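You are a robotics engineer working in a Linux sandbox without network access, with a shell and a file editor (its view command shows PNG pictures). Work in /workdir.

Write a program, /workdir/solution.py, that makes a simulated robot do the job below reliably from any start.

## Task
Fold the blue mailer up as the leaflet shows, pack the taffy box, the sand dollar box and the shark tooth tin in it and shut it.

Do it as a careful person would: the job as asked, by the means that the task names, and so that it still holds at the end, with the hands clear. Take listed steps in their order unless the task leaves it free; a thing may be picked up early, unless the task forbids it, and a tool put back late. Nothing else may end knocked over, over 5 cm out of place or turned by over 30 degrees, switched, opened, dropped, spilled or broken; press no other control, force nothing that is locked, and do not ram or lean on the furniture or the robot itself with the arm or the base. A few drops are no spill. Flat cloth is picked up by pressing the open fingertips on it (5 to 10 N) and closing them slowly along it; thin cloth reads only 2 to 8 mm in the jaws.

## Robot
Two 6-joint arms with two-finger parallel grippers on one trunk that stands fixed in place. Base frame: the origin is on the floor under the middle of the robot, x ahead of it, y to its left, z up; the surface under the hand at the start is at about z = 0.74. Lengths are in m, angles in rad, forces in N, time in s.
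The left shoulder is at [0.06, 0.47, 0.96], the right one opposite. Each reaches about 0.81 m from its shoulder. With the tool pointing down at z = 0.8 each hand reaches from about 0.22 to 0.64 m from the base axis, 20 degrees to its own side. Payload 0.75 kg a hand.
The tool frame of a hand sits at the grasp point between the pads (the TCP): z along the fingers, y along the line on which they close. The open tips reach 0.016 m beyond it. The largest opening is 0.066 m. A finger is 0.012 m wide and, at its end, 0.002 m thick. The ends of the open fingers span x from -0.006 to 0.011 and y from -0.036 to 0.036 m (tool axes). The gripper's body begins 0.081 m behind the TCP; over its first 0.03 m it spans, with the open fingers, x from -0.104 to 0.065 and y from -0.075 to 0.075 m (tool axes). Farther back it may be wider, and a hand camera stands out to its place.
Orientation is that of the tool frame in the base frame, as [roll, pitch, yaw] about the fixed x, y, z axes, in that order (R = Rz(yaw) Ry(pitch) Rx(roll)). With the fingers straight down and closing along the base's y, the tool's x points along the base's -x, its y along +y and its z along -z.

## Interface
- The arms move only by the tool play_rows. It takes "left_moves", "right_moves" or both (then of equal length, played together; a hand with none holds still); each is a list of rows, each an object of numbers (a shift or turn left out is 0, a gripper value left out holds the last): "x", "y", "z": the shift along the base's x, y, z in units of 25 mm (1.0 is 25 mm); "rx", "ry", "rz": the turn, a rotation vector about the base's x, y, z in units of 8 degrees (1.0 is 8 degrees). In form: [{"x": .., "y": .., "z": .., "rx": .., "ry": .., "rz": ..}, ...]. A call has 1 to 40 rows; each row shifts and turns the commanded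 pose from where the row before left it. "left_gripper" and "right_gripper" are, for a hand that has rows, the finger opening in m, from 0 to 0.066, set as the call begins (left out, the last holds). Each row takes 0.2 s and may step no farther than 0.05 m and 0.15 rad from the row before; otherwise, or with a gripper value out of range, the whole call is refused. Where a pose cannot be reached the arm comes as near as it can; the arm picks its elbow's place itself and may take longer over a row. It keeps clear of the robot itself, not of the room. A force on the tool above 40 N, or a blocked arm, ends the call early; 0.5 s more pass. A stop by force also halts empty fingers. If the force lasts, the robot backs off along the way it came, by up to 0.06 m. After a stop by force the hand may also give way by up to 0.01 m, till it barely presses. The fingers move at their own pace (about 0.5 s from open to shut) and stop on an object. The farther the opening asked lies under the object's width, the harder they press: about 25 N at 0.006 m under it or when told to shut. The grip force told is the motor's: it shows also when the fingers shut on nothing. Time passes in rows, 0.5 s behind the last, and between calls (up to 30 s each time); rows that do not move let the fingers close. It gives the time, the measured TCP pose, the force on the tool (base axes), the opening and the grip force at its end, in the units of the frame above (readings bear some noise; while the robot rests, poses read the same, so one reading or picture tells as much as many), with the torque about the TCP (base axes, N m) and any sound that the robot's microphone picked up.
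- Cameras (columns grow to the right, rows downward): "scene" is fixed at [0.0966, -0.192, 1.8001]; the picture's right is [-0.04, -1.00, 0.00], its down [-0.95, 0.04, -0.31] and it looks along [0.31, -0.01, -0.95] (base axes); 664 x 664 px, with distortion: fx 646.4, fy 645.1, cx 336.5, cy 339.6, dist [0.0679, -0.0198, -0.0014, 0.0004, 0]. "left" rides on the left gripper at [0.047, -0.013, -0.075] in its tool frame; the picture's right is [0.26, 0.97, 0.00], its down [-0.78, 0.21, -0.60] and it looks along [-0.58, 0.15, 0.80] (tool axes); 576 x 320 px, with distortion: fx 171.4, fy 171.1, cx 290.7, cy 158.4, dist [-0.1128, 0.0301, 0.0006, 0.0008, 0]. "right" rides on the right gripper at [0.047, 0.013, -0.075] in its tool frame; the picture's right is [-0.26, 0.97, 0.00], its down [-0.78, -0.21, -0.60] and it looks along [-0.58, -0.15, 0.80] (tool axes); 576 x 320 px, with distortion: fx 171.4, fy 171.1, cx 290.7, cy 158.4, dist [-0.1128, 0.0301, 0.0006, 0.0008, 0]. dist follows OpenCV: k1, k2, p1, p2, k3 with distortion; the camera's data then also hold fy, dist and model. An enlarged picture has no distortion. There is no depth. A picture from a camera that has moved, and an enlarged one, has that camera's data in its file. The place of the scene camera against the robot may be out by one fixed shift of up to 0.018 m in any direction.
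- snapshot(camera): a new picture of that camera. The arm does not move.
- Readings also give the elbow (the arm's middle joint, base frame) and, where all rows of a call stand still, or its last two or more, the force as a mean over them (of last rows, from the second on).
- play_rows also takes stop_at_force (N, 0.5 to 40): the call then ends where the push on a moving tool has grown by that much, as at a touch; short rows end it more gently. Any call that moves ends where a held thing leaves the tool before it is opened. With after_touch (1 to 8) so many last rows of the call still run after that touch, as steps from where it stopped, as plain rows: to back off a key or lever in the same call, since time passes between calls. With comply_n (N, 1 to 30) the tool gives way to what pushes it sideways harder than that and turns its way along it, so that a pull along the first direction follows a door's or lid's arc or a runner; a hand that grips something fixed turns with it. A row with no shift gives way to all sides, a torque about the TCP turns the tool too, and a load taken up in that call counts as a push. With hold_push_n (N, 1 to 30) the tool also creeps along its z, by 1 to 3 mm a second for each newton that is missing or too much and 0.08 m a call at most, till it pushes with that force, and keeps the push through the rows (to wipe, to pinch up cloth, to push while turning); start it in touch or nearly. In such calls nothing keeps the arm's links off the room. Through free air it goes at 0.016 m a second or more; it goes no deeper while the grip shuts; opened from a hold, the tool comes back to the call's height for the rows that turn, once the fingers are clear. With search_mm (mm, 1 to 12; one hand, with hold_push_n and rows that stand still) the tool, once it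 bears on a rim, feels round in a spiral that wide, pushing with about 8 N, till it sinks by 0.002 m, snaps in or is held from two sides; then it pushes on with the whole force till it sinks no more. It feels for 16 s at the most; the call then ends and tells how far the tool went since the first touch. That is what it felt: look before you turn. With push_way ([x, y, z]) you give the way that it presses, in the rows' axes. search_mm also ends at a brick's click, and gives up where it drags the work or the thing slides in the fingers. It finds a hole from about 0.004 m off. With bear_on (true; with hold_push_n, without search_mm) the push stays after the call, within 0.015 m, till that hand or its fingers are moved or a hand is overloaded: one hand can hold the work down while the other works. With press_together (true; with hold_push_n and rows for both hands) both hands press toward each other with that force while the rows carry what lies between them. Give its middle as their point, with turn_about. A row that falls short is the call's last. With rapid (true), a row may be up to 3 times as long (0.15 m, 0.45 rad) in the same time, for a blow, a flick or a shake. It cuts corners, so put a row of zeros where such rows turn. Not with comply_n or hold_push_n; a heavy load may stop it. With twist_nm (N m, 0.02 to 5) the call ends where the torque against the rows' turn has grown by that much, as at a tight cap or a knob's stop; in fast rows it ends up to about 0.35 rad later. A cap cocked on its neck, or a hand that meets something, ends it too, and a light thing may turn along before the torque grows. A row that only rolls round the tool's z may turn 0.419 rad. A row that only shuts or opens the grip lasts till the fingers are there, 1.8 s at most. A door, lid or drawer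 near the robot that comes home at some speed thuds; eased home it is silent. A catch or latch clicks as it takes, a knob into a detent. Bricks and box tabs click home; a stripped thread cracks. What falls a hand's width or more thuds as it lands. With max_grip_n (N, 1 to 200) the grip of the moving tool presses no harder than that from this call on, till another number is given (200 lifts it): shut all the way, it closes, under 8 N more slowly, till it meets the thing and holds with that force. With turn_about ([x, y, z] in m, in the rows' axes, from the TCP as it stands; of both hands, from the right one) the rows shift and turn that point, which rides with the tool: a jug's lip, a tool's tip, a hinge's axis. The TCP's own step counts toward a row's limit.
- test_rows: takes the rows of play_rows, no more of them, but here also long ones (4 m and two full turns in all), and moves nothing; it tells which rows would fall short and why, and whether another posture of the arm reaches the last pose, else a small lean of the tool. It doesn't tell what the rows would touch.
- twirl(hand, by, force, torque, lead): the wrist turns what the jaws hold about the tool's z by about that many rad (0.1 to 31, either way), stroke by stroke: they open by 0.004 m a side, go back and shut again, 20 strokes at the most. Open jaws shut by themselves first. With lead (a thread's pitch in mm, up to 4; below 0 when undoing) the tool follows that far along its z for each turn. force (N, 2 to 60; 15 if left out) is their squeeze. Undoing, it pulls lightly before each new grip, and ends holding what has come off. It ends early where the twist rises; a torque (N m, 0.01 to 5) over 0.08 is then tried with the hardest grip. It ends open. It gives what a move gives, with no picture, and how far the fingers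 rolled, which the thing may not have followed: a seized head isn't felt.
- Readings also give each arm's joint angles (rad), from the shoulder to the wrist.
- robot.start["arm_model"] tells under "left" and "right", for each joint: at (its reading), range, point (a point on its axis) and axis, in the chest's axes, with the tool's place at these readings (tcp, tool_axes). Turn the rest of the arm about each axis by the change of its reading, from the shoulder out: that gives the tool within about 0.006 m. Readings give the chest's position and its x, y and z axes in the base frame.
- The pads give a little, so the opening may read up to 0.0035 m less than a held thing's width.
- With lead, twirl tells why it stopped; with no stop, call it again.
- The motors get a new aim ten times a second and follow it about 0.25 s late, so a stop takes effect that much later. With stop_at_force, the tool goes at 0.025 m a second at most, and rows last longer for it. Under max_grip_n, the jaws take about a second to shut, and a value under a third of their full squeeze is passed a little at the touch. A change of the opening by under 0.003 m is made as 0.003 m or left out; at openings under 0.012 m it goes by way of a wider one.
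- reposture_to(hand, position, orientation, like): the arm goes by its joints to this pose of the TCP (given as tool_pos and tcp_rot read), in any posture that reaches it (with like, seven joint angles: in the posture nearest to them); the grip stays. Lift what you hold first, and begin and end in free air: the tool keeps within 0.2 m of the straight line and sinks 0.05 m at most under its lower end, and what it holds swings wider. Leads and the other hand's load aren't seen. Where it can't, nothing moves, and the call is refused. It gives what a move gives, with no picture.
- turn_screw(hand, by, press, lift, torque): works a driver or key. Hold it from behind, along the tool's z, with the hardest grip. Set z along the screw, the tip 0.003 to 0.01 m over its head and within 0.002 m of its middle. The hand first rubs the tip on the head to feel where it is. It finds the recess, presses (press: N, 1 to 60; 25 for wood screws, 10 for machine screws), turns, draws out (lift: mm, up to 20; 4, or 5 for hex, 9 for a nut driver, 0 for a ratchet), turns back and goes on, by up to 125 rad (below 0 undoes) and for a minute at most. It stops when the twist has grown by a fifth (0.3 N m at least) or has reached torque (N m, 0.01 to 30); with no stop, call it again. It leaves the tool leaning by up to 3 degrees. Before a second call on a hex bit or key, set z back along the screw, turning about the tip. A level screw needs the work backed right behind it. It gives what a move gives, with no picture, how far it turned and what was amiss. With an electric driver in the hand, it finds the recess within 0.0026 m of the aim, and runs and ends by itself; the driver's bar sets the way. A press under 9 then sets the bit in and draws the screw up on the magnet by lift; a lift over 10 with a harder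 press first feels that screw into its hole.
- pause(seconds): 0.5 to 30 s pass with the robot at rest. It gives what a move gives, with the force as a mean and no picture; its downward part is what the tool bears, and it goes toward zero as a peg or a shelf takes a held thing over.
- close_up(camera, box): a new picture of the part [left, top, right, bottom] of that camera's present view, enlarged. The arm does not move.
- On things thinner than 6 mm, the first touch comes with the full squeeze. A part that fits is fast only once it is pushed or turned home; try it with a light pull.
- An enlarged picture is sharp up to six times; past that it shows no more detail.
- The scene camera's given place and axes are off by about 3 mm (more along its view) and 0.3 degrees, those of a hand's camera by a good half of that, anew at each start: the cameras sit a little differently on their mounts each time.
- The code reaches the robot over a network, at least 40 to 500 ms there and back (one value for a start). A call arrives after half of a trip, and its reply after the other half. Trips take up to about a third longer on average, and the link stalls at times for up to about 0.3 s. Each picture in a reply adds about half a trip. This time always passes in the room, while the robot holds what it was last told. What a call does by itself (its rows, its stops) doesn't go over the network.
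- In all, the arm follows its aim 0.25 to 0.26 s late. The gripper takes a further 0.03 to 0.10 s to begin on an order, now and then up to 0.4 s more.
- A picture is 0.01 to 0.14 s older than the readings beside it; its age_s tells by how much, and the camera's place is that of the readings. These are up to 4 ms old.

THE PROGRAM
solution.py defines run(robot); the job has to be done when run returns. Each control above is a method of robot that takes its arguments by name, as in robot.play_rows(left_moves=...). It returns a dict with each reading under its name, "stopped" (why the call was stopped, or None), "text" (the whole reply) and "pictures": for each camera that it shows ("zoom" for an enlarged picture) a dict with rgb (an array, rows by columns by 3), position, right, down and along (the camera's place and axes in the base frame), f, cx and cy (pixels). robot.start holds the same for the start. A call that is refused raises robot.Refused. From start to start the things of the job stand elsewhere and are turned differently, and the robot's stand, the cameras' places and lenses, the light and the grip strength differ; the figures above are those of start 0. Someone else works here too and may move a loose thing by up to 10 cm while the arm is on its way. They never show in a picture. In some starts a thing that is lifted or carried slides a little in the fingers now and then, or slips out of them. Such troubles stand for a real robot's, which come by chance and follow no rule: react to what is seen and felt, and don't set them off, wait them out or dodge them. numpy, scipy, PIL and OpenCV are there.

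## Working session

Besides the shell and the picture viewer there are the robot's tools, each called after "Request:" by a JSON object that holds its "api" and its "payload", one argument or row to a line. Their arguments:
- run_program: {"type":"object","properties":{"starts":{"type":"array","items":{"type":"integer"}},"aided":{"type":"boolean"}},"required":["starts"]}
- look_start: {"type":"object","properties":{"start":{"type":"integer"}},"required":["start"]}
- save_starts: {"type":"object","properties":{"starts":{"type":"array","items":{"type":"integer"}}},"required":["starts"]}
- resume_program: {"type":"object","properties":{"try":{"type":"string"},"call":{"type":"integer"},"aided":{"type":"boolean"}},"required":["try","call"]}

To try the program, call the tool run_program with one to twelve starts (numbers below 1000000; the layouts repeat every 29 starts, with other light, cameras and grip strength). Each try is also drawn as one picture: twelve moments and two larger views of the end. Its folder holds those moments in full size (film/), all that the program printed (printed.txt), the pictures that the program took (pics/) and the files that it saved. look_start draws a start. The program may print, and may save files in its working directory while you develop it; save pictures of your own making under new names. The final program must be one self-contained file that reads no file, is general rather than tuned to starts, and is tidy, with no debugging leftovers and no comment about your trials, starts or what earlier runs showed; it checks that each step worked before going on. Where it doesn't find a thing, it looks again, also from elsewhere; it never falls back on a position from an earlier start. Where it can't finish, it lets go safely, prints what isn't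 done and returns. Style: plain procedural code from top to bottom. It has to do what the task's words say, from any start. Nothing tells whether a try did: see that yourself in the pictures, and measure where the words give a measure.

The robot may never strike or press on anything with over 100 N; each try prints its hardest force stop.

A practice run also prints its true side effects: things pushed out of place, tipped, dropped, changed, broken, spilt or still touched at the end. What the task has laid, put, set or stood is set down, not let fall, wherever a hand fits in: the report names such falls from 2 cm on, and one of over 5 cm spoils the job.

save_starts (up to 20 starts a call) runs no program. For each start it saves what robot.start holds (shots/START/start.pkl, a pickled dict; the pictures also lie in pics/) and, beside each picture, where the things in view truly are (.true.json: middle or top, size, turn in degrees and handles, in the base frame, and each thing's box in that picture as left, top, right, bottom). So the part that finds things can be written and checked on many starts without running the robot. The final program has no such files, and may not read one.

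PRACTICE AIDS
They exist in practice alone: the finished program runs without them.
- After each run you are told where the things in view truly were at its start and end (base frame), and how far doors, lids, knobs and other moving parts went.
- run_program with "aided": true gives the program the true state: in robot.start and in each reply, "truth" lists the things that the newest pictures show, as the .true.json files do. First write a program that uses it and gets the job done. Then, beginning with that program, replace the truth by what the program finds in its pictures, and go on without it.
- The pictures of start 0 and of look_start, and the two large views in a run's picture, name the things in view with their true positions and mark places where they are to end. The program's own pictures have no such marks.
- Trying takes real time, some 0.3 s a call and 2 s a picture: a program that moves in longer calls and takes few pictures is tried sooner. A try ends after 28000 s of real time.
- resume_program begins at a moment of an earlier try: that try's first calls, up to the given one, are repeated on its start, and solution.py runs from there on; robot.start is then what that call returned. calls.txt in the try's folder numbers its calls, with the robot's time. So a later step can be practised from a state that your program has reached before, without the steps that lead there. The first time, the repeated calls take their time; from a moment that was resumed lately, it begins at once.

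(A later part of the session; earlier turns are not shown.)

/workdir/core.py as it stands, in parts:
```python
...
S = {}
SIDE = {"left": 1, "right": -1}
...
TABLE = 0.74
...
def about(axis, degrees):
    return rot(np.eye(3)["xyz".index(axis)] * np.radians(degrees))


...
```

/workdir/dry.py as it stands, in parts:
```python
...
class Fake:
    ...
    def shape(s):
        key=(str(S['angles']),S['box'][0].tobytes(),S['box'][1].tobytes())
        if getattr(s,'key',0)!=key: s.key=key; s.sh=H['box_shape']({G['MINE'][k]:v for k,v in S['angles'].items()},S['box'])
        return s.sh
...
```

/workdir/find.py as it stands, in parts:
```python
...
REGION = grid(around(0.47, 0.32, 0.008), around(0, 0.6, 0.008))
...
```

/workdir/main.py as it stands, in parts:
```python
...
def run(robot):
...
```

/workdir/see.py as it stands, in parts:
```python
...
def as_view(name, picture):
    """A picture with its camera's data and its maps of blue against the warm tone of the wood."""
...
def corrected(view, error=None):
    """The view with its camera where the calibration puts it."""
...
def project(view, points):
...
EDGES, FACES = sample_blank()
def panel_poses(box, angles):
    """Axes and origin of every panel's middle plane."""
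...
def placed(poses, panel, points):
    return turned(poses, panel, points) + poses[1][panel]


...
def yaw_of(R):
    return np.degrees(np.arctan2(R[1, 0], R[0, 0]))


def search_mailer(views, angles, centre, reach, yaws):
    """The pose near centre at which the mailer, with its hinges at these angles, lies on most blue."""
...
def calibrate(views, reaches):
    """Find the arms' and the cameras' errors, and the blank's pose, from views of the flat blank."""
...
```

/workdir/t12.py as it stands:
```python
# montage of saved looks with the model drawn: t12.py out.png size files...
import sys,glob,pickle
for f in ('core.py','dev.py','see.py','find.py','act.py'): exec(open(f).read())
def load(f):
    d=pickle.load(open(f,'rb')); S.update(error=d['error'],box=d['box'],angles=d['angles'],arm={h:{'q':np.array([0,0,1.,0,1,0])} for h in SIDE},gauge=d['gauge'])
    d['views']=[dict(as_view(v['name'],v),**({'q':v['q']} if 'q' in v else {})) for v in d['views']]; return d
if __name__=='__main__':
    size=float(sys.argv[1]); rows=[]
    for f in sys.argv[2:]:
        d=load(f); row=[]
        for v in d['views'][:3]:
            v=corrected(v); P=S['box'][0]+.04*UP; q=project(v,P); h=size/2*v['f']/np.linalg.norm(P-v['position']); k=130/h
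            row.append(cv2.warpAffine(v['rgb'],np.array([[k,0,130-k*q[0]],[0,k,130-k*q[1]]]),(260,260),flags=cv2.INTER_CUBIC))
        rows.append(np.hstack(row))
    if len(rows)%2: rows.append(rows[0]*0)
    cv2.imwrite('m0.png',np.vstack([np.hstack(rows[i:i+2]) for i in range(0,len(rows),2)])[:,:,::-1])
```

View /workdir/runs/059_start1035/film.png

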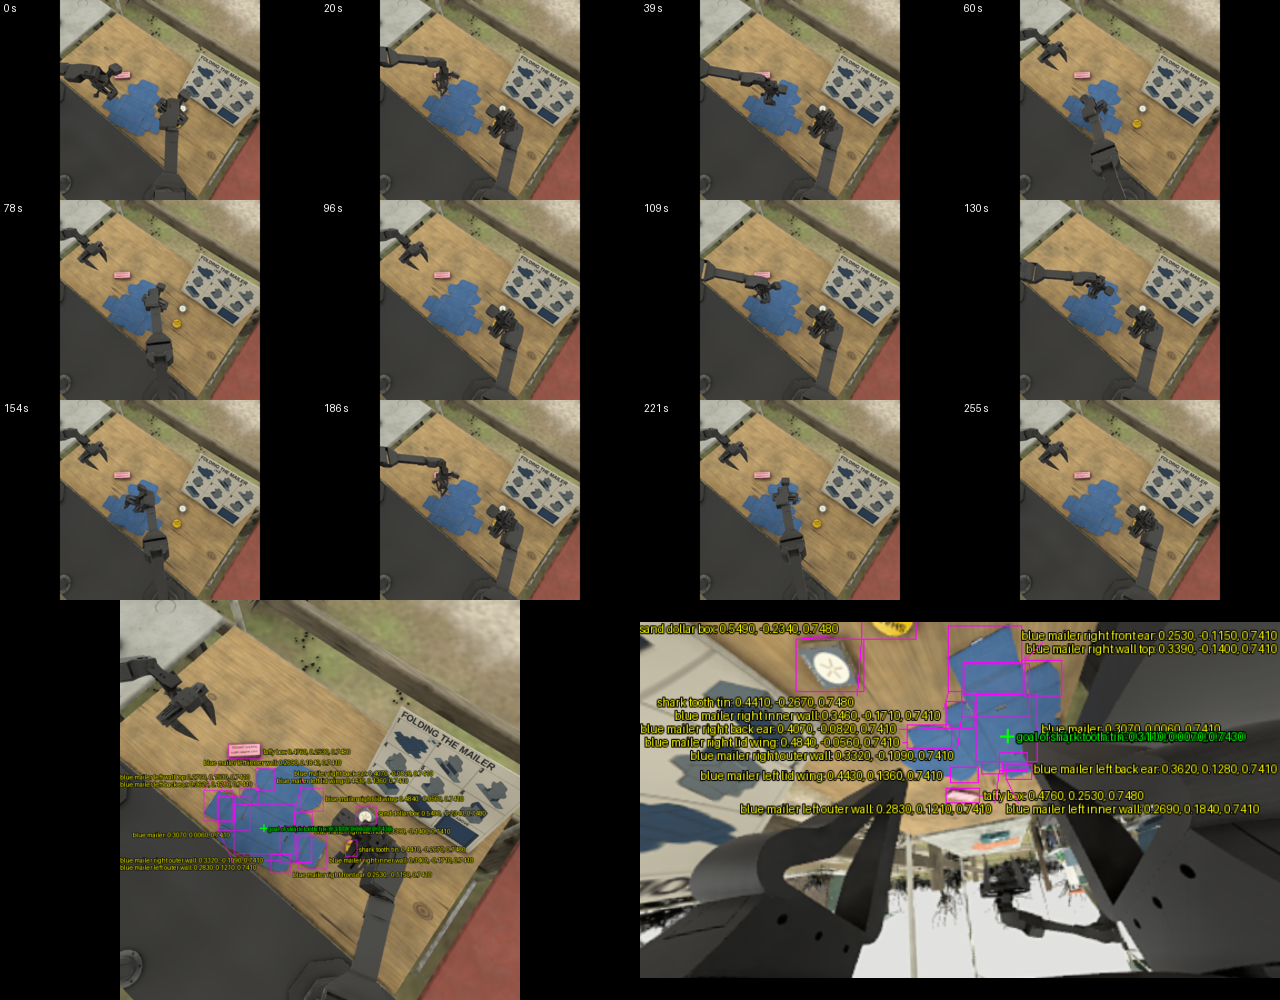

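```bash
cd /workdir && cat runs/059_start1035/pics/021_left.json; echo; cat runs/059_start1035/pics/017_zoom.json; echo; ls runs/059_start1035/pics/*.png | head -30 | xargs -n1 basename | tr '\n' ' '; cat t15.py | head -40; cat mont.py
```

```text
{"position": [0.3663, 0.1745, 0.8917], "right": [0.1084, 0.9367, -0.3331], "down": [0.9934, -0.0889, 0.0736], "along": [0.0394, -0.3387, -0.9401], "f": 171.4, "cx": 290.7, "cy": 158.4, "fy": 171.1, "dist": [-0.1128, 0.0301, 0.0006, 0.0008, 0], "model": "radial", "age_s": 0.02}
{"position": [0.1953, -0.327, 1.8264], "right": [0.6297, -0.7768, 0.0], "down": [-0.7329, -0.5942, -0.3314], "along": [0.2574, 0.2087, -0.9435], "f": 709.4, "cx": 391.4, "cy": 340.0, "age_s": 0.019}
000_left.png 000_right.png 000_scene.png 006_left.png 007_right.png 011_left.png 012_right.png 015_left.png 016_right.png 017_zoom.png 021_left.png 024_left.png 028_left.png 031_left.png 035_left.png 038_left.png 042_left.png 045_left.png 049_left.png 054_right.png 057_right.png 061_right.png 064_right.png 068_right.png 071_right.png 075_right.png 078_right.png 082_right.png 088_left.png 089_right.png # re-run saved looks offline: t15.py [-d] files...   (-d draws the fit into m0.png)
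from t12 import *
import types
files=[f for f in sys.argv[1:] if f!='-d']; DRAW='-d' in sys.argv; rows=[]
import t12
G=vars(t12)
for f in files:
    d=load(f); pics=d['views']; it=iter(pics); out=[]
    S['robot']=types.SimpleNamespace(T=d['truth'],n=d['n']); S['k']=int(f.split('/')[-1][1:].split('_')[0])
    G.update(wait=lambda s:0,hand_view=lambda h:next(it),scene_view=lambda *a:next(it),keep=lambda *a,**k:0,log=lambda *a:out.append(' '.join(map(str,a))))
    t=time.time(); look(d['expected'])
    if DRAW or 'FAIL' in out[0] or len(files)<12: print(f.split('/')[1],out[0],'%.1fs'%(time.time()-t))
    if DRAW:
        row=[]; poses=panel_poses(S['box'],S['angles'])
        for v in pics[:3]:
            v=corrected(v); P=S['box'][0]+S['box'][1]@(0,.03,.03); q=project(v,P); h=.28*v['f']/np.linalg.norm(P-v['position']); k=200/h
            if v['name']!='scene': q=np.array([288,160]); k=400/576
            im=cv2.warpAffine(v['rgb'],np.array([[k,0,200-k*q[0]],[0,k,150-k*q[1]]]),(400,300),flags=cv2.INTER_CUBIC)
            for x in (project(v,placed(poses,EDGES[0],EDGES[1]))-q)*k+(200,150):
                if 0<=x[0]<400 and 0<=x[1]<300: im[int(x[1]),int(x[0])]=(255,0,0)
            row.append(im)
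        rows.append(np.hstack(row))
if DRAW: cv2.imwrite('m0.png',np.vstack(rows)[:,:,::-1])
import sys,cv2,numpy as np,glob
# mont.py cols size files...
c=int(sys.argv[1]); s=int(sys.argv[2]); ims=[]
for f in sys.argv[3:]:
    i=cv2.imread(f); k=s/i.shape[1]; i=cv2.resize(i,(s,int(i.shape[0]*k)),interpolation=cv2.INTER_AREA if k<1 else cv2.INTER_CUBIC)
    cv2.putText(i,f.split('/')[-1][:-4],(4,16),0,.55,(0,0,0),3); cv2.putText(i,f.split('/')[-1][:-4],(4,16),0,.55,(255,255,255),1); ims.append(i)
rows=[]
for r in range(0,len(ims),c):
    g=ims[r:r+c]; h=max(i.shape[0] for i in g); R=np.zeros((h,s*c,3),np.uint8)
    for j,i in enumerate(g): R[:i.shape[0],j*s:j*s+s]=i
    rows.append(R)
cv2.imwrite('/workdir/m0.png',np.vstack(rows))
```

```bash
cd /workdir && cat > t20.py <<'EOF'
# replay calibration from a run's pics: t20.py [-d] run...
import sys,glob,json,time
exec(''.join(open(f).read() for f in 'core.py see.py find.py act.py start.py'.split()).replace('  #dev','#dev').replace('\r',''),globals()) if 0 else None
src=''.join(open(f).read() for f in 'core.py see.py find.py act.py start.py items.py'.split())
exec('\n'.join(l for l in src.split('\n') if not l.endswith('#dev')))
np.set_printoptions(precision=2,suppress=True,linewidth=200)
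def pic(f):
    d=json.load(open(f[:-4]+'.json')); d={k:(np.array(v) if isinstance(v,list) else v) for k,v in d.items()}
    d['rgb']=cv2.imread(f)[:,:,::-1].copy(); n=f.split('_')[-1][:-4]; n='scene' if n=='zoom' else n
    return as_view(n,d)
def replay(r,draw=False,first=0):
    S.update(arm={h:{'q':None} for h in SIDE},angles={},error={"left": np.zeros(18), "right": np.zeros(18), "scene": np.zeros(6)})
    fs=sorted(glob.glob(r+'/pics/*.png'))[3+first:28+first]; views=[pic(f) for f in fs]
    S["box"] = search_mailer([corrected(view) for view in views[:7]], {}, (0.38, 0), 0.25, range(-180, 180, 15))
    m0,k0=calibrate(views[:7], (0.03, 0.025, 0.02, 0.012, 0.008, 0.005))
    miss, matches = calibrate(views, (0.03, 0.025, 0.02, 0.015, 0.012, 0.008, 0.005, 0.003, 0.003))
    print(r[5:],len(m0),S['box'][0]*1e3,'%.1f'%yaw_of(S['box'][1]),'med %.2f'%np.median(miss),'out %.3f'%(miss>1.5).mean(),[len(m[0]) for m in matches])
    if draw:
        print(np.degrees(S['error']['left'][:6]),np.degrees(S['error']['right'][:6]))
        poses=panel_poses(S['box'],{}); ims=[]
        for v,m in zip(views,matches):
            if v['name']=='scene': continue
            v=corrected(v); im=v['rgb'].copy()
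            for x in project(v,placed(poses,EDGES[0],EDGES[1])): cv2.circle(im,tuple(int(round(k)) for k in x),1,(255,0,0),-1)
            for x in m[2]: cv2.circle(im,tuple(int(round(k)) for k in x),2,(0,255,0),-1)
            ims.append(cv2.resize(im,(384,213),interpolation=cv2.INTER_AREA))
        cv2.imwrite('m0.png',np.vstack([np.hstack(ims[i:i+4]) for i in range(0,24,4)])[:,:,::-1])
    return views
if __name__=='__main__':
    for r in sys.argv[1:]:
        if r!='-d': replay(r,'-d' in sys.argv)
EOF
python3 t20.py runs/059_start1037 runs/059_start1038 runs/059_start1041 runs/059_start1057 runs/059_start1061; python3 t20.py -d runs/059_start1035; grep -h "^cal" runs/05[58]*/log.txt
```

```text
059_start1037 1419 [376.04 -16.64 740.  ] -78.5 med 0.26 out 0.027 [202, 215, 193, 179, 198, 203, 226, 90, 141, 93, 98, 141, 97, 112, 83, 110, 83, 114, 164, 163, 127, 148, 84, 130, 108]
059_start1038 1258 [358.85 164.57 740.  ] -76.5 med 0.25 out 0.014 [164, 140, 181, 209, 133, 201, 225, 79, 106, 87, 87, 90, 129, 130, 83, 95, 148, 91, 138, 63, 166, 30, 54, 31, 119]
059_start1041 1370 [351.06 -45.01 740.  ] -101.3 med 0.24 out 0.012 [217, 195, 185, 169, 189, 183, 225, 111, 102, 90, 124, 102, 104, 74, 102, 132, 77, 103, 151, 88, 126, 129, 112, 75, 124]
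059_start1057 1352 [330.17  67.5  740.  ] -97.5 med 0.25 out 0.010 [187, 213, 183, 177, 163, 199, 226, 152, 75, 115, 105, 119, 123, 100, 123, 109, 71, 162, 132, 135, 121, 81, 85, 76, 82]
059_start1061 1294 [413.09  76.11 740.  ] -64.4 med 0.26 out 0.011 [191, 141, 180, 209, 166, 174, 220, 109, 136, 89, 149, 91, 126, 130, 95, 74, 171, 149, 155, 124, 126, 76, 93, 94, 105]
059_start1035 770 [308.47   4.06 740.  ] -77.8 med 0.23 out 0.011 [0, 186, 2, 158, 3, 193, 226, 0, 1, 0, 2, 5, 2, 4, 3, 5, 79, 115, 154, 141, 121, 96, 140, 85, 77]
[ 0.5  -0.1  -0.02 -1.24  1.42  0.69] [ 0.03  0.2  -0.12 -0.14 -0.24  0.91]
cal box(0 0 y-1) 0.21 0.012 [58, 74, 78, 88, 93]
cal box(0 0 y-0) 0.25 0.015 [62, 76, 85, 85, 89]
cal box(0 0 y0) 0.25 0.011 [69, 75, 84, 86, 95]
cal box(0 0 y1) 0.26 0.011 [61, 76, 78, 85, 88]
cal box(0 0 y-0) 0.23 0.012 [39, 72, 86, 89, 89]
cal box(0 0 y0) 0.25 0.013 [51, 62, 71, 75, 76]
cal box(0 0 y0) 0.26 0.011 [77, 86, 89, 94, 96]
cal box(0 0 y-0) 0.24 0.008 [64, 68, 69, 70, 74]
cal box(0 0 y0) 0.26 0.016 [53, 59, 85, 86, 87]
cal box(0 0 y-0) 0.25 0.013 [28, 41, 53, 74, 80]
cal box(0 0 y0) 0.24 0.009 [66, 73, 81, 83, 86]
cal box(0 0 y-0) 0.24 0.018 [69, 72, 81, 85, 88]
cal box(0 0 y0) 0.26 0.009 [62, 75, 75, 76, 81]
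cal box(0 0 y-0) 0.26 0.012 [83, 89, 92, 96, 97]
cal box(0 0 y-0) 0.24 0.012 [88, 91, 93, 94, 95]
cal box(0 0 y0) 0.26 0.012 [77, 89, 90, 91, 91]
cal box(0 0 y0) 0.24 0.01 [69, 78, 80, 83, 86]
cal box(0 0 y-0) 0.27 0.01 [60, 66, 76, 79, 84]
cal box(0 0 y-0) 0.24 0.015 [76, 78, 84, 87, 87]
cal box(0 0 y0) 0.25 0.015 [76, 87, 89, 94, 95]
cal box(0 0 y0) 0.26 0.009 [64, 78, 83, 89, 98]
cal box(0 0 y-0) 0.21 0.01 [64, 69, 70, 73, 75]
```

View /workdir/m0.png

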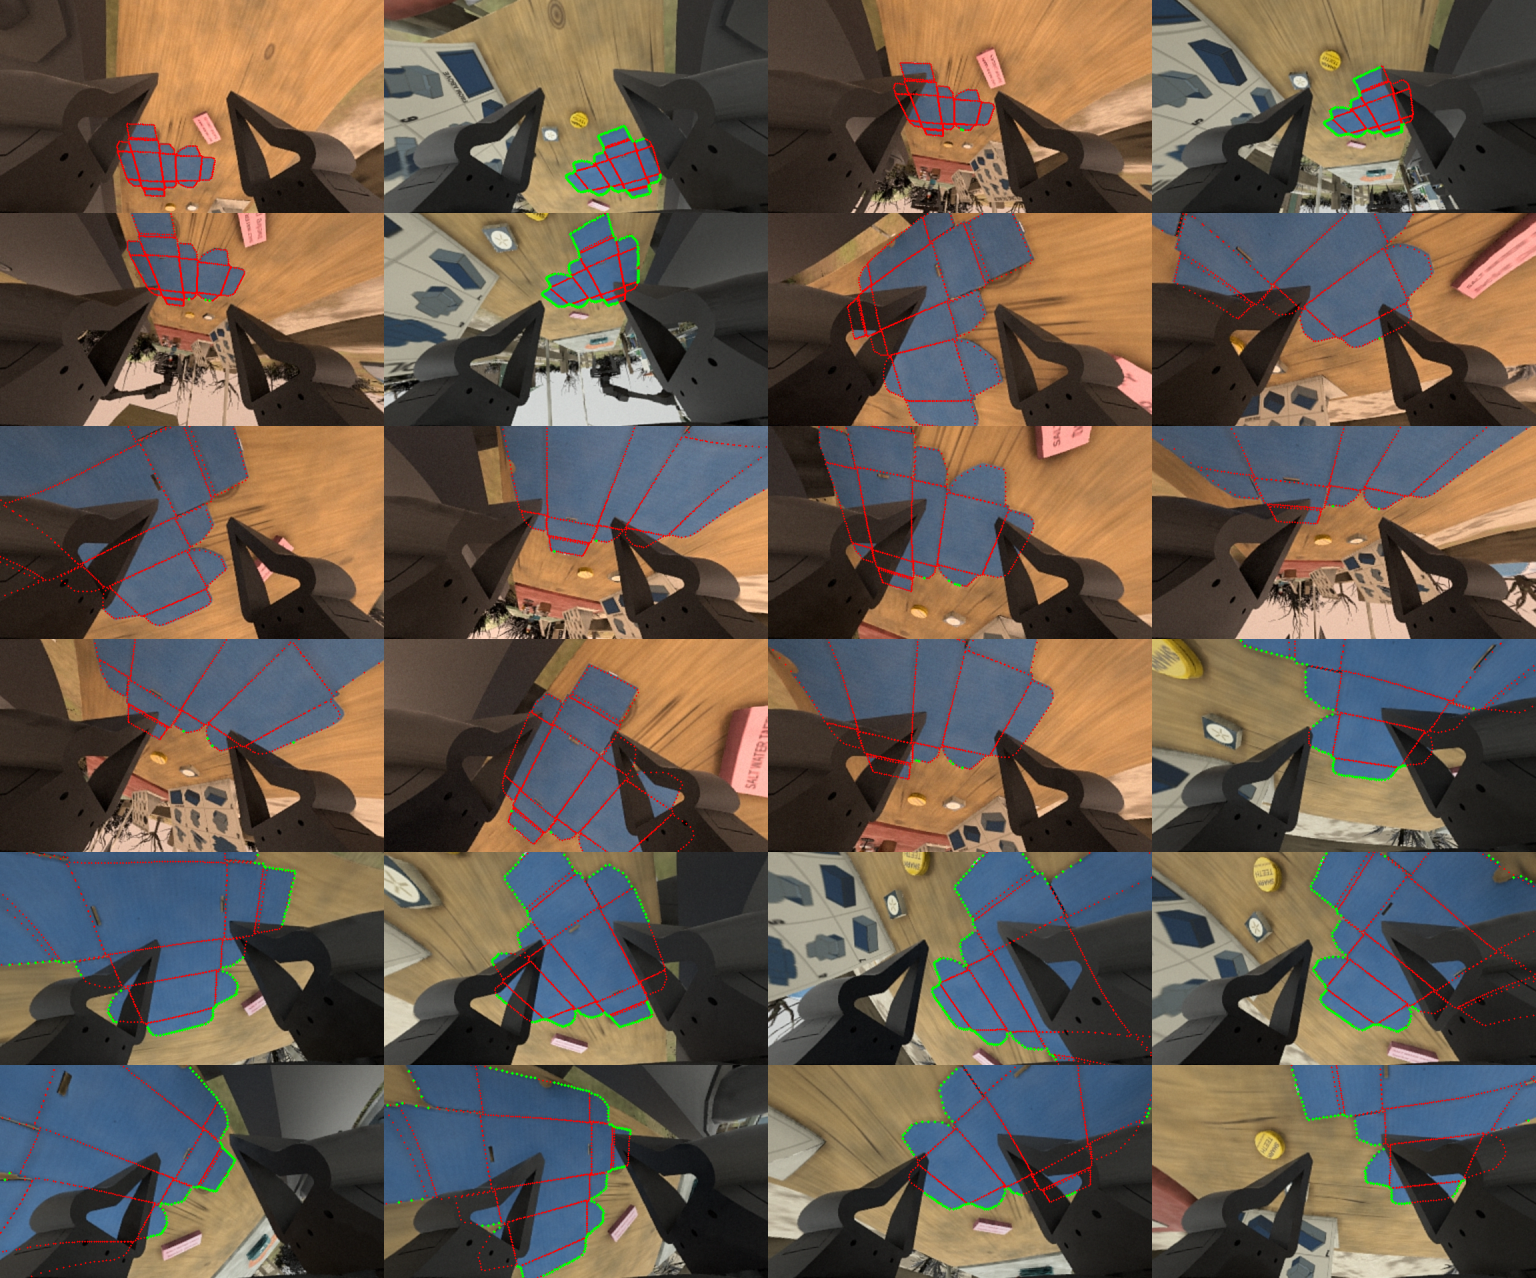

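```bash
cd /workdir && ls shots | wc -l; ls shots | tr '\n' ' '; ls shots/0 shots/0/pics; python3 -c "
import json,glob
print(open(glob.glob('shots/0/pics/*left*.true.json')[0]).read()[:900])"; ls -d runs/05[5-9]* | wc -l; df -h /workdir | tail -1
```

```text
45
0 1 10 103 11 12 125 13 132 14 15 154 16 161 17 18 183 19 190 2 20 21 212 219 22 23 24 241 248 25 26 27 28 3 38 4 45 5 6 67 7 74 8 9 96 shots/0:
pics
start.pkl

shots/0/pics:
000_left.json
000_left.png
000_left.true.json
000_right.json
000_right.png
000_right.true.json
000_scene.json
000_scene.png
000_scene.true.json
{"time_s": 0.0, "things": [{"name": "blue mailer", "centre": [0.372, -0.078, 0.741], "size": [0.176, 0.103, 0.003], "yaw": -104.0, "tilt": 0, "foot_top_z": [0.74, 0.743], "box": [175, 37, 267, 121]}, {"name": "taffy box", "centre": [0.661, 0.109, 0.748], "size": [0.11, 0.045, 0.016], "yaw": -152.0, "tilt": 0, "foot_top_z": [0.74, 0.756], "box": [268, 170, 291, 195]}, {"name": "blue mailer inside", "top": [0.376, -0.079, 0.743], "size": [0.132, 0.076], "yaw": -104.0}, {"name": "sand dollar box", "centre": [0.573, -0.296, 0.748], "size": [0.052, 0.052, 0.016], "yaw": 48.0, "tilt": 0, "foot_top_z": [0.74, 0.756]}, {"name": "shark tooth tin", "centre": [0.446, -0.342, 0.748], "size": [0.053, 0.053, 0.016], "yaw": -26.0, "tilt": 0, "foot_top_z": [0.74, 0.756], "box": [90, 85, 122, 110]}, {"name": "blue mailer right back ear", "centre": [0.422, -0.202, 0.741], "handles": [[0.414, -0.217, 0.741
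30
/dev/vda        252G   11G   71G  13% /
```

Request:
{"api": "save_starts", "payload": {
  "starts": [5000,5001,5002,5003,5004,5005,5006,5007,5008,5009,5010,5011,5012,5013,5014,5015,5016,5017,5018,5019]
}}

```text
shots/5000: start.pkl, pics/000_scene.true.json, pics/000_right.true.json, pics/000_left.true.json
shots/5001: start.pkl, pics/000_scene.true.json, pics/000_right.true.json, pics/000_left.true.json
shots/5002: start.pkl, pics/000_scene.true.json, pics/000_right.true.json, pics/000_left.true.json
shots/5003: start.pkl, pics/000_scene.true.json, pics/000_right.true.json, pics/000_left.true.json
shots/5004: start.pkl, pics/000_scene.true.json, pics/000_right.true.json, pics/000_left.true.json
shots/5005: start.pkl, pics/000_scene.true.json, pics/000_right.true.json, pics/000_left.true.json
shots/5006: start.pkl, pics/000_scene.true.json, pics/000_right.true.json, pics/000_left.true.json
shots/5007: start.pkl, pics/000_scene.true.json, pics/000_right.true.json, pics/000_left.true.json
shots/5008: start.pkl, pics/000_scene.true.json, pics/000_right.true.json, pics/000_left.true.json
shots/5009: start.pkl, pics/000_scene.true.json, pics/000_right.true.json, pics/000_left.true.json
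shots/5010: start.pkl, pics/000_scene.true.json, pics/000_right.true.json, pics/000_left.true.json
shots/5011: start.pkl, pics/000_scene.true.json, pics/000_right.true.json, pics/000_left.true.json
shots/5012: start.pkl, pics/000_scene.true.json, pics/000_right.true.json, pics/000_left.true.json
shots/5013: start.pkl, pics/000_scene.true.json, pics/000_right.true.json, pics/000_left.true.json
shots/5014: start.pkl, pics/000_scene.true.json, pics/000_right.true.json, pics/000_left.true.json
shots/5015: start.pkl, pics/000_scene.true.json, pics/000_right.true.json, pics/000_left.true.json
shots/5016: start.pkl, pics/000_scene.true.json, pics/000_right.true.json, pics/000_left.true.json
shots/5017: start.pkl, pics/000_scene.true.json, pics/000_right.true.json, pics/000_left.true.json
shots/5018: start.pkl, pics/000_scene.true.json, pics/000_right.true.json, pics/000_left.true.json
shots/5019: start.pkl, pics/000_scene.true.json, pics/000_right.true.json, pics/000_left.true.json
```

```bash
cd /workdir && cat > t21.py <<'EOF'
from t20 import *
import pickle
S.update(arm={h:{'q':None} for h in SIDE},angles={},error={"left": np.zeros(18), "right": np.zeros(18), "scene": np.zeros(6)})
rows=[]
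for d in sorted(glob.glob('shots/*')):
    T={}
    for c in ('left','right','scene'): T.update({t['name']:t for t in json.load(open(d+'/pics/000_%s.true.json'%c))['things']})
    if 'blue mailer' not in T: continue
    m=T['blue mailer']; box=np.array([*m['centre'][:2],.74]),about('z',m['yaw'])
    for c in ('left','right','scene'):
        v=pic(d+'/pics/000_%s.png'%c); rgb=v['rgb'].astype(float); H,W=rgb.shape[:2]
        def samp(P):
            px=project(v,P).astype(int); px=px[(px>=0).all(1)&(px[:,0]<W)&(px[:,1]<H)]; return rgb[px[:,1],px[:,0]]
        a=samp(placed(panel_poses(box,{}),*FACES)); t=(a[:,2]-a[:,0])/(a[:,2]+a[:,0]+30); a=a[(t>0.08)&(a[:,2]>70)]
        w=samp(np.c_[REGION,np.full(len(REGION),TABLE)]); t=(w[:,2]-w[:,0])/(w[:,2]+w[:,0]+30); w=w[(t<-0.13)&(w[:,0]>80)]
        f=np.r_[rgb[260:310,20:120].reshape(-1,3),rgb[260:310,-120:-20].reshape(-1,3)]
        rows.append((d[6:],c,np.median(a,0) if len(a)>30 else np.full(3,np.nan),np.median(w,0) if len(w)>30 else np.full(3,np.nan),f.mean(0)))
pickle.dump(rows,open('col.pkl','wb'))
for c in ('left','right','scene'):
    C,Wd,F=[np.array([r[k] for r in rows if r[1]==c]) for k in (2,3,4)]
    tone=lambda a:(a[:,2]-a[:,0])/(a[:,2]+a[:,0]+30)
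    pr=lambda n,x:print('  ',n,np.nanpercentile(x,[0,5,25,50,75,95,100]))
    print(c,len(C),np.isnan(C[:,0]).sum(),np.nanmedian(C,0),np.nanmedian(Wd,0),np.nanmedian(F,0)); pr('card tone',tone(C)); pr('wood tone',tone(Wd)); pr('finger',tone(F))
    l=lambda a:np.log(a[:,2]/a[:,0]); g=lambda a:np.log(a[:,1]/np.sqrt(a[:,0]*a[:,2]))
    pr('card-wood b/r',l(C)-l(Wd)); pr('finger-wood b/r',l(F)-l(Wd)); pr('card-finger',l(C)-l(F)); pr('wood b/r',l(Wd)); pr('wood g',g(Wd)); pr('card-wood g',g(C)-g(Wd)); pr('wood G',Wd[:,1]); pr('wood R',Wd[:,0]); pr('card/wood G',C[:,1]/Wd[:,1])
EOF
python3 t21.py
```

```text
left 65 0 [ 88. 128. 176.] [198. 169. 123.] [48.18 46.22 44.16]
   card tone [0.25 0.26 0.28 0.3  0.31 0.36 0.37]
   wood tone [-0.27 -0.26 -0.24 -0.22 -0.21 -0.16 -0.15]
   finger [-0.09 -0.07 -0.05 -0.03 -0.01  0.03  0.05]
   card-wood b/r [1.12 1.15 1.17 1.19 1.2  1.22 1.24]
   finger-wood b/r [0.36 0.37 0.4  0.41 0.43 0.46 0.46]
   card-finger [0.71 0.74 0.75 0.77 0.79 0.82 0.84]
   wood b/r [-0.61 -0.58 -0.53 -0.49 -0.45 -0.36 -0.32]
   wood g [0.06 0.07 0.08 0.09 0.09 0.1  0.11]
   card-wood g [-0.07 -0.07 -0.05 -0.05 -0.04 -0.03 -0.03]
   wood G [131.  147.6 160.  169.  180.  203.2 221. ]
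   wood R [153.  170.2 189.  198.  211.  237.6 254. ]
   card/wood G [0.72 0.72 0.74 0.76 0.78 0.8  0.82]
right 65 3 [ 90.  132.  177.5] [184. 155. 109.] [50.24 49.19 46.67]
   card tone [0.2  0.25 0.28 0.3  0.31 0.33 0.36]
   wood tone [-0.32 -0.28 -0.25 -0.23 -0.21 -0.19 -0.17]
   finger [-0.13 -0.08 -0.05 -0.03 -0.01  0.01  0.04]
   card-wood b/r [1.15 1.17 1.19 1.21 1.22 1.24 1.25]
   finger-wood b/r [0.35 0.4  0.43 0.44 0.46 0.47 0.49]
   card-finger [0.71 0.72 0.75 0.77 0.78 0.82 0.87]
   wood b/r [-0.75 -0.65 -0.56 -0.51 -0.48 -0.43 -0.37]
   wood g [0.06 0.07 0.09 0.09 0.1  0.11 0.12]
   card-wood g [-0.08 -0.07 -0.06 -0.05 -0.05 -0.04 -0.04]
   wood G [128.  131.2 146.  155.  169.  183.2 202. ]
   wood R [148.  156.  173.  184.  197.  221.6 233. ]
   card/wood G [0.8  0.81 0.83 0.85 0.87 0.9  0.91]
scene 65 0 [ 82. 119. 163.] [180. 153. 106.] [134.   123.67  97.75]
   card tone [0.25 0.27 0.29 0.3  0.31 0.34 0.37]
   wood tone [-0.28 -0.26 -0.25 -0.23 -0.21 -0.19 -0.16]
   finger [-0.25 -0.23 -0.19 -0.14 -0.08 -0.01  0.01]
   card-wood b/r [1.06 1.18 1.2  1.22 1.24 1.26 1.28]
   finger-wood b/r [-0.02  0.02  0.11  0.22  0.35  0.45  0.5 ]
   card-finger [0.74 0.79 0.87 1.02 1.12 1.18 1.25]
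   wood b/r [-0.65 -0.6  -0.56 -0.53 -0.48 -0.42 -0.35]
   wood g [0.07 0.08 0.08 0.09 0.1  0.12 0.14]
   card-wood g [-0.1  -0.08 -0.07 -0.06 -0.05 -0.04 -0.04]
   wood G [114.  125.4 140.  153.  162.  177.2 237. ]
   wood R [135.  145.4 169.  180.  192.  212.6 254. ]
   card/wood G [0.72 0.74 0.77 0.8  0.82 0.84 0.88]
```

```bash
cd /workdir && cat > t22.py <<'EOF'
from t20 import *
S.update(arm={h:{'q':None} for h in SIDE},angles={},error={"left": np.zeros(18), "right": np.zeros(18), "scene": np.zeros(6)})
for r in sys.argv[1:]:
    out={}
    for f in sorted(glob.glob(r+'/pics/*.png')):
        v=pic(f); rgb=v['rgb'].astype(float); H,W=rgb.shape[:2]
        px=project(v,np.c_[REGION,np.full(len(REGION),TABLE)]).astype(int); px=px[(px>=0).all(1)&(px[:,0]<W)&(px[:,1]<H)]; w=rgb[px[:,1],px[:,0]]
        t=(w[:,2]-w[:,0])/(w[:,2]+w[:,0]+30); w=w[(t<-0.13)&(w[:,0]>80)]
        a=rgb.reshape(-1,3); t=(a[:,2]-a[:,0])/(a[:,2]+a[:,0]+30); a=a[(t>.1)&(a[:,2]>90)]
        if len(w)>100 and len(a)>300: out.setdefault(v['name'],[]).append(np.r_[np.median(w,0),np.median(a,0)])
    print(r)
    for c,x in out.items():
        x=np.array(x); l=np.log(x[:,2]/x[:,0]); k=np.log(x[:,5]/x[:,3])
        print('  ',c,len(x),np.median(x,0),'wood b/r',np.percentile(l,[0,10,50,90,100]),'first',l[0].round(2),'card',np.percentile(k,[0,10,50,90,100]),'G',np.percentile(x[:,1],[0,50,100]))
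EOF
python3 t22.py runs/059_start1035 runs/059_start1037 runs/059_start1038 runs/058_start1016 runs/058_start1029
```

```text
runs/059_start1035
   left 37 [183. 130.  80.  84. 101. 123.] wood b/r [-0.86 -0.84 -0.82 -0.8  -0.79] first -0.84 card [0.36 0.37 0.38 0.39 0.4 ] G [117. 130. 153.]
   right 37 [170. 146. 103.  69. 103. 139.] wood b/r [-0.55 -0.54 -0.5  -0.49 -0.48] first -0.55 card [0.67 0.69 0.7  0.72 0.72] G [120. 146. 168.]
   scene 4 [147. 123.  82.  62.  91. 124.] wood b/r [-0.58 -0.58 -0.58 -0.58 -0.57] first -0.57 card [0.69 0.69 0.69 0.69 0.69] G [123. 123. 123.]
runs/059_start1037
   left 57 [172. 143.  97.  64.  90. 118.] wood b/r [-0.63 -0.6  -0.58 -0.54 -0.5 ] first -0.59 card [0.25 0.58 0.63 0.78 0.82] G [123. 143. 170.]
   right 59 [190. 164. 116.  71. 103. 138.] wood b/r [-0.56 -0.54 -0.5  -0.45 -0.38] first -0.55 card [0.49 0.54 0.66 0.69 0.87] G [136. 164. 185.]
   scene 46 [173.  146.   99.   55.5  80.  108. ] wood b/r [-0.56 -0.56 -0.55 -0.54 -0.54] first -0.56 card [0.64 0.66 0.69 0.78 0.87] G [139. 146. 151.]
runs/059_start1038
   left 62 [163.  139.   97.   64.5 100.  137.5] wood b/r [-0.55 -0.53 -0.51 -0.46 -0.4 ] first -0.53 card [0.62 0.68 0.71 0.84 0.91] G [115. 139. 190.]
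   right 67 [198. 169. 121.  66.  90. 121.] wood b/r [-0.54 -0.52 -0.5  -0.44 -0.4 ] first -0.51 card [0.32 0.58 0.67 0.72 0.81] G [135. 169. 208.]
   scene 50 [179. 152. 108.  58.  84. 118.] wood b/r [-0.52 -0.51 -0.5  -0.5  -0.49] first -0.52 card [0.7  0.71 0.73 0.79 0.94] G [144. 152. 159.]
runs/058_start1016
   left 64 [156.  132.5  94.5  62.   93.  131. ] wood b/r [-0.53 -0.52 -0.5  -0.47 -0.37] first -0.52 card [0.29 0.66 0.72 0.89 0.92] G [121.  132.5 186. ]
   right 67 [215. 178. 129.  69.  95. 130.] wood b/r [-0.56 -0.54 -0.5  -0.46 -0.34] first -0.56 card [0.48 0.58 0.66 0.7  0.78] G [141. 178. 215.]
   scene 52 [165.  137.   92.   61.5  91.  124.5] wood b/r [-0.59 -0.59 -0.58 -0.57 -0.57] first -0.59 card [0.63 0.64 0.66 0.73 0.84] G [131. 137. 144.]
runs/058_start1029
   left 59 [177. 147. 104.  64.  96. 129.] wood b/r [-0.56 -0.54 -0.53 -0.48 -0.4 ] first -0.54 card [0.5  0.67 0.69 0.83 0.88] G [124. 147. 196.]
   right 59 [180. 153. 108.  71. 103. 138.] wood b/r [-0.58 -0.56 -0.51 -0.44 -0.42] first -0.57 card [0.58 0.61 0.67 0.7  0.88] G [123. 153. 190.]
   scene 48 [151.  124.   81.   59.   85.5 118. ] wood b/r [-0.63 -0.62 -0.62 -0.61 -0.6 ] first -0.6 card [0.63 0.65 0.67 0.75 0.85] G [118. 124. 133.]
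```

Request:
{"api": "save_starts", "payload": {
  "starts": [5020,5021,5022,5023,5024,5025,5026,5027,5028,5029,5030,5031,5032,5033,5034,5035,5036,5037,5038,5039]
}}

```text
shots/5020: start.pkl, pics/000_scene.true.json, pics/000_right.true.json, pics/000_left.true.json
shots/5021: start.pkl, pics/000_scene.true.json, pics/000_right.true.json, pics/000_left.true.json
shots/5022: start.pkl, pics/000_scene.true.json, pics/000_right.true.json, pics/000_left.true.json
shots/5023: start.pkl, pics/000_scene.true.json, pics/000_right.true.json, pics/000_left.true.json
shots/5024: start.pkl, pics/000_scene.true.json, pics/000_right.true.json, pics/000_left.true.json
shots/5025: start.pkl, pics/000_scene.true.json, pics/000_right.true.json, pics/000_left.true.json
shots/5026: start.pkl, pics/000_scene.true.json, pics/000_right.true.json, pics/000_left.true.json
shots/5027: start.pkl, pics/000_scene.true.json, pics/000_right.true.json, pics/000_left.true.json
shots/5028: start.pkl, pics/000_scene.true.json, pics/000_right.true.json, pics/000_left.true.json
shots/5029: start.pkl, pics/000_scene.true.json, pics/000_right.true.json, pics/000_left.true.json
shots/5030: start.pkl, pics/000_scene.true.json, pics/000_right.true.json, pics/000_left.true.json
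shots/5031: start.pkl, pics/000_scene.true.json, pics/000_right.true.json, pics/000_left.true.json
shots/5032: start.pkl, pics/000_scene.true.json, pics/000_right.true.json, pics/000_left.true.json
shots/5033: start.pkl, pics/000_scene.true.json, pics/000_right.true.json, pics/000_left.true.json
shots/5034: start.pkl, pics/000_scene.true.json, pics/000_right.true.json, pics/000_left.true.json
shots/5035: start.pkl, pics/000_scene.true.json, pics/000_right.true.json, pics/000_left.true.json
shots/5036: start.pkl, pics/000_scene.true.json, pics/000_right.true.json, pics/000_left.true.json
shots/5037: start.pkl, pics/000_scene.true.json, pics/000_right.true.json, pics/000_left.true.json
shots/5038: start.pkl, pics/000_scene.true.json, pics/000_right.true.json, pics/000_left.true.json
shots/5039: start.pkl, pics/000_scene.true.json, pics/000_right.true.json, pics/000_left.true.json
```

Request:
{"api": "save_starts", "payload": {
  "starts": [5040,5041,5042,5043,5044,5045,5046,5047,5048,5049,5050,5051,5052,5053,5054,5055,5056,5057,5058,5059]
}}

```text
shots/5040: start.pkl, pics/000_scene.true.json, pics/000_right.true.json, pics/000_left.true.json
shots/5041: start.pkl, pics/000_scene.true.json, pics/000_right.true.json, pics/000_left.true.json
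shots/5042: start.pkl, pics/000_scene.true.json, pics/000_right.true.json, pics/000_left.true.json
shots/5043: start.pkl, pics/000_scene.true.json, pics/000_right.true.json, pics/000_left.true.json
shots/5044: start.pkl, pics/000_scene.true.json, pics/000_right.true.json, pics/000_left.true.json
shots/5045: start.pkl, pics/000_scene.true.json, pics/000_right.true.json, pics/000_left.true.json
shots/5046: start.pkl, pics/000_scene.true.json, pics/000_right.true.json, pics/000_left.true.json
shots/5047: start.pkl, pics/000_scene.true.json, pics/000_right.true.json, pics/000_left.true.json
shots/5048: start.pkl, pics/000_scene.true.json, pics/000_right.true.json, pics/000_left.true.json
shots/5049: start.pkl, pics/000_scene.true.json, pics/000_right.true.json, pics/000_left.true.json
shots/5050: start.pkl, pics/000_scene.true.json, pics/000_right.true.json, pics/000_left.true.json
shots/5051: start.pkl, pics/000_scene.true.json, pics/000_right.true.json, pics/000_left.true.json
shots/5052: start.pkl, pics/000_scene.true.json, pics/000_right.true.json, pics/000_left.true.json
shots/5053: start.pkl, pics/000_scene.true.json, pics/000_right.true.json, pics/000_left.true.json
shots/5054: start.pkl, pics/000_scene.true.json, pics/000_right.true.json, pics/000_left.true.json
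shots/5055: start.pkl, pics/000_scene.true.json, pics/000_right.true.json, pics/000_left.true.json
shots/5056: start.pkl, pics/000_scene.true.json, pics/000_right.true.json, pics/000_left.true.json
shots/5057: start.pkl, pics/000_scene.true.json, pics/000_right.true.json, pics/000_left.true.json
shots/5058: start.pkl, pics/000_scene.true.json, pics/000_right.true.json, pics/000_left.true.json
shots/5059: start.pkl, pics/000_scene.true.json, pics/000_right.true.json, pics/000_left.true.json
```

Request:
{"api": "save_starts", "payload": {
  "starts": [5060,5061,5062,5063,5064,5065,5066,5067,5068,5069,5070,5071,5072,5073,5074,5075,5076,5077,5078,5079]
}}

```text
shots/5060: start.pkl, pics/000_scene.true.json, pics/000_right.true.json, pics/000_left.true.json
shots/5061: start.pkl, pics/000_scene.true.json, pics/000_right.true.json, pics/000_left.true.json
shots/5062: start.pkl, pics/000_scene.true.json, pics/000_right.true.json, pics/000_left.true.json
shots/5063: start.pkl, pics/000_scene.true.json, pics/000_right.true.json, pics/000_left.true.json
shots/5064: start.pkl, pics/000_scene.true.json, pics/000_right.true.json, pics/000_left.true.json
shots/5065: start.pkl, pics/000_scene.true.json, pics/000_right.true.json, pics/000_left.true.json
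shots/5066: start.pkl, pics/000_scene.true.json, pics/000_right.true.json, pics/000_left.true.json
shots/5067: start.pkl, pics/000_scene.true.json, pics/000_right.true.json, pics/000_left.true.json
shots/5068: start.pkl, pics/000_scene.true.json, pics/000_right.true.json, pics/000_left.true.json
shots/5069: start.pkl, pics/000_scene.true.json, pics/000_right.true.json, pics/000_left.true.json
shots/5070: start.pkl, pics/000_scene.true.json, pics/000_right.true.json, pics/000_left.true.json
shots/5071: start.pkl, pics/000_scene.true.json, pics/000_right.true.json, pics/000_left.true.json
shots/5072: start.pkl, pics/000_scene.true.json, pics/000_right.true.json, pics/000_left.true.json
shots/5073: start.pkl, pics/000_scene.true.json, pics/000_right.true.json, pics/000_left.true.json
shots/5074: start.pkl, pics/000_scene.true.json, pics/000_right.true.json, pics/000_left.true.json
shots/5075: start.pkl, pics/000_scene.true.json, pics/000_right.true.json, pics/000_left.true.json
shots/5076: start.pkl, pics/000_scene.true.json, pics/000_right.true.json, pics/000_left.true.json
shots/5077: start.pkl, pics/000_scene.true.json, pics/000_right.true.json, pics/000_left.true.json
shots/5078: start.pkl, pics/000_scene.true.json, pics/000_right.true.json, pics/000_left.true.json
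shots/5079: start.pkl, pics/000_scene.true.json, pics/000_right.true.json, pics/000_left.true.json
```

Request:
{"api": "save_starts", "payload": {
  "starts": [5080,5081,5082,5083,5084,5085,5086,5087,5088,5089,5090,5091,5092,5093,5094,5095,5096,5097,5098,1035]
}}

```text
shots/5080: start.pkl, pics/000_scene.true.json, pics/000_right.true.json, pics/000_left.true.json
shots/5081: start.pkl, pics/000_scene.true.json, pics/000_right.true.json, pics/000_left.true.json
shots/5082: start.pkl, pics/000_scene.true.json, pics/000_right.true.json, pics/000_left.true.json
shots/5083: start.pkl, pics/000_scene.true.json, pics/000_right.true.json, pics/000_left.true.json
shots/5084: start.pkl, pics/000_scene.true.json, pics/000_right.true.json, pics/000_left.true.json
shots/5085: start.pkl, pics/000_scene.true.json, pics/000_right.true.json, pics/000_left.true.json
shots/5086: start.pkl, pics/000_scene.true.json, pics/000_right.true.json, pics/000_left.true.json
shots/5087: start.pkl, pics/000_scene.true.json, pics/000_right.true.json, pics/000_left.true.json
shots/5088: start.pkl, pics/000_scene.true.json, pics/000_right.true.json, pics/000_left.true.json
shots/5089: start.pkl, pics/000_scene.true.json, pics/000_right.true.json, pics/000_left.true.json
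shots/5090: start.pkl, pics/000_scene.true.json, pics/000_right.true.json, pics/000_left.true.json
shots/5091: start.pkl, pics/000_scene.true.json, pics/000_right.true.json, pics/000_left.true.json
shots/5092: start.pkl, pics/000_scene.true.json, pics/000_right.true.json, pics/000_left.true.json
shots/5093: start.pkl, pics/000_scene.true.json, pics/000_right.true.json, pics/000_left.true.json
shots/5094: start.pkl, pics/000_scene.true.json, pics/000_right.true.json, pics/000_left.true.json
shots/5095: start.pkl, pics/000_scene.true.json, pics/000_right.true.json, pics/000_left.true.json
shots/5096: start.pkl, pics/000_scene.true.json, pics/000_right.true.json, pics/000_left.true.json
shots/5097: start.pkl, pics/000_scene.true.json, pics/000_right.true.json, pics/000_left.true.json
shots/5098: start.pkl, pics/000_scene.true.json, pics/000_right.true.json, pics/000_left.true.json
shots/1035: start.pkl, pics/000_scene.true.json, pics/000_right.true.json, pics/000_left.true.json
```

```bash
cd /workdir && python3 t21.py | grep -v "finger"; cat > t23.py <<'EOF'
import pickle,numpy as np,cv2
np.set_printoptions(precision=2,suppress=True,linewidth=200)
rows=pickle.load(open('col.pkl','rb'))
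W=np.array([r[3] for r in rows]); l=np.log(W[:,2]/W[:,0])
sh=[];no=[]
for r in rows:
    g=cv2.imread('shots/%s/pics/000_%s.png'%r[:2]).astype(np.float32)[:,:,1]
    b=cv2.GaussianBlur(g,(0,0),1.0); no.append(np.median(np.abs(g-b))/np.median(g)*100)
    g1=np.hypot(*np.gradient(cv2.GaussianBlur(g,(0,0),.6))); g2=np.hypot(*np.gradient(cv2.GaussianBlur(g,(0,0),2.5))); sh.append(np.percentile(g1,99.5)/np.percentile(g2,99.5))
sh=np.array(sh);no=np.array(no)
for n,x in (('b/r',l),('G',W[:,1]),('sharp',sh),('noise',no)):
    o=np.argsort(np.nan_to_num(x,nan=np.nanmedian(x))); print(n,'med %.2f'%np.nanmedian(x),[(rows[i][0],rows[i][1][0],round(float(x[i]),2)) for i in np.r_[o[:6],o[-6:]]])
EOF
python3 t23.py
```

```text
left 145 0 [ 87. 127. 173.] [198. 167. 121.] [47.85 45.82 43.65]
   card tone [0.16 0.26 0.28 0.3  0.31 0.35 0.37]
   wood tone [-0.36 -0.27 -0.24 -0.23 -0.21 -0.17 -0.15]
   card-wood b/r [1.12 1.16 1.17 1.19 1.21 1.23 1.24]
   wood b/r [-0.84 -0.6  -0.55 -0.5  -0.47 -0.38 -0.32]
   wood g [0.05 0.06 0.08 0.09 0.09 0.11 0.12]
   card-wood g [-0.07 -0.07 -0.06 -0.05 -0.04 -0.04 -0.03]
   wood G [106.  144.2 158.  167.  179.  196.  221. ]
   wood R [123.  170.  185.  198.  213.  236.8 254. ]
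   card/wood G [0.7  0.72 0.74 0.76 0.77 0.8  0.83]
right 145 9 [ 88. 130. 177.] [182. 153. 109.] [49.34 48.05 45.8 ]
   card tone [0.2  0.25 0.28 0.3  0.31 0.33 0.36]
   wood tone [-0.32 -0.28 -0.25 -0.23 -0.21 -0.19 -0.17]
   card-wood b/r [1.12 1.17 1.19 1.21 1.22 1.24 1.27]
   wood b/r [-0.75 -0.63 -0.56 -0.52 -0.48 -0.43 -0.37]
   wood g [0.04 0.07 0.09 0.09 0.1  0.11 0.12]
   card-wood g [-0.08 -0.07 -0.06 -0.05 -0.05 -0.04 -0.03]
   wood G [125.  130.2 144.  153.  165.  186.4 202. ]
   wood R [147.  155.  171.  182.  194.  221.6 233. ]
   card/wood G [0.79 0.81 0.83 0.85 0.87 0.89 0.92]
scene 145 0 [ 80. 118. 161.] [176. 148. 104.] [131.82 120.55  96.92]
   card tone [0.21 0.26 0.29 0.3  0.31 0.33 0.37]
   wood tone [-0.3  -0.27 -0.25 -0.23 -0.21 -0.19 -0.16]
   card-wood b/r [1.06 1.19 1.21 1.23 1.24 1.26 1.28]
   wood b/r [-0.68 -0.63 -0.56 -0.53 -0.48 -0.43 -0.35]
   wood g [0.05 0.08 0.09 0.09 0.1  0.11 0.14]
   card-wood g [-0.1  -0.08 -0.07 -0.06 -0.05 -0.04 -0.04]
   wood G [114.  125.  138.  148.  159.  174.8 237. ]
   wood R [135.  147.  166.  176.  186.  208.4 254. ]
   card/wood G [0.72 0.74 0.77 0.79 0.82 0.85 0.88]
b/r med -0.52 [('1035', 'l', -0.84), ('241', 'r', -0.75), ('5090', 'r', -0.7), ('5038', 's', -0.68), ('5058', 'l', -0.67), ('18', 'r', -0.65), ('5009', 'l', -0.36), ('5003', 'l', -0.36), ('5009', 's', -0.35), ('5002', 'l', -0.34), ('5039', 'l', -0.32), ('5012', 'l', -0.32)]
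G med 156.00 [('5036', 'l', 106.0), ('9', 's', 114.0), ('5039', 's', 117.0), ('5010', 's', 120.0), ('17', 's', 123.0), ('1035', 's', 123.0), ('154', 'l', 205.0), ('7', 'l', 209.0), ('5018', 'l', 209.0), ('5025', 'l', 219.0), ('22', 'l', 221.0), ('125', 's', 237.0)]
sharp med 2.36 [('5022', 'l', 1.82), ('219', 'l', 1.85), ('5032', 'l', 1.91), ('5080', 'l', 1.91), ('1', 'l', 1.91), ('5001', 'l', 1.92), ('5028', 's', 3.39), ('5033', 's', 3.39), ('5071', 's', 3.4), ('9', 's', 3.41), ('5069', 's', 3.41), ('5079', 's', 3.49)]
noise med 0.80 [('5078', 'r', 0.41), ('5044', 'l', 0.43), ('7', 'l', 0.45), ('5003', 'r', 0.45), ('5004', 's', 0.46), ('5032', 'l', 0.46), ('5054', 'r', 1.47), ('3', 's', 1.48), ('5077', 'r', 1.49), ('1035', 'l', 1.5), ('5036', 'l', 1.58), ('15', 's', 1.62)]
```

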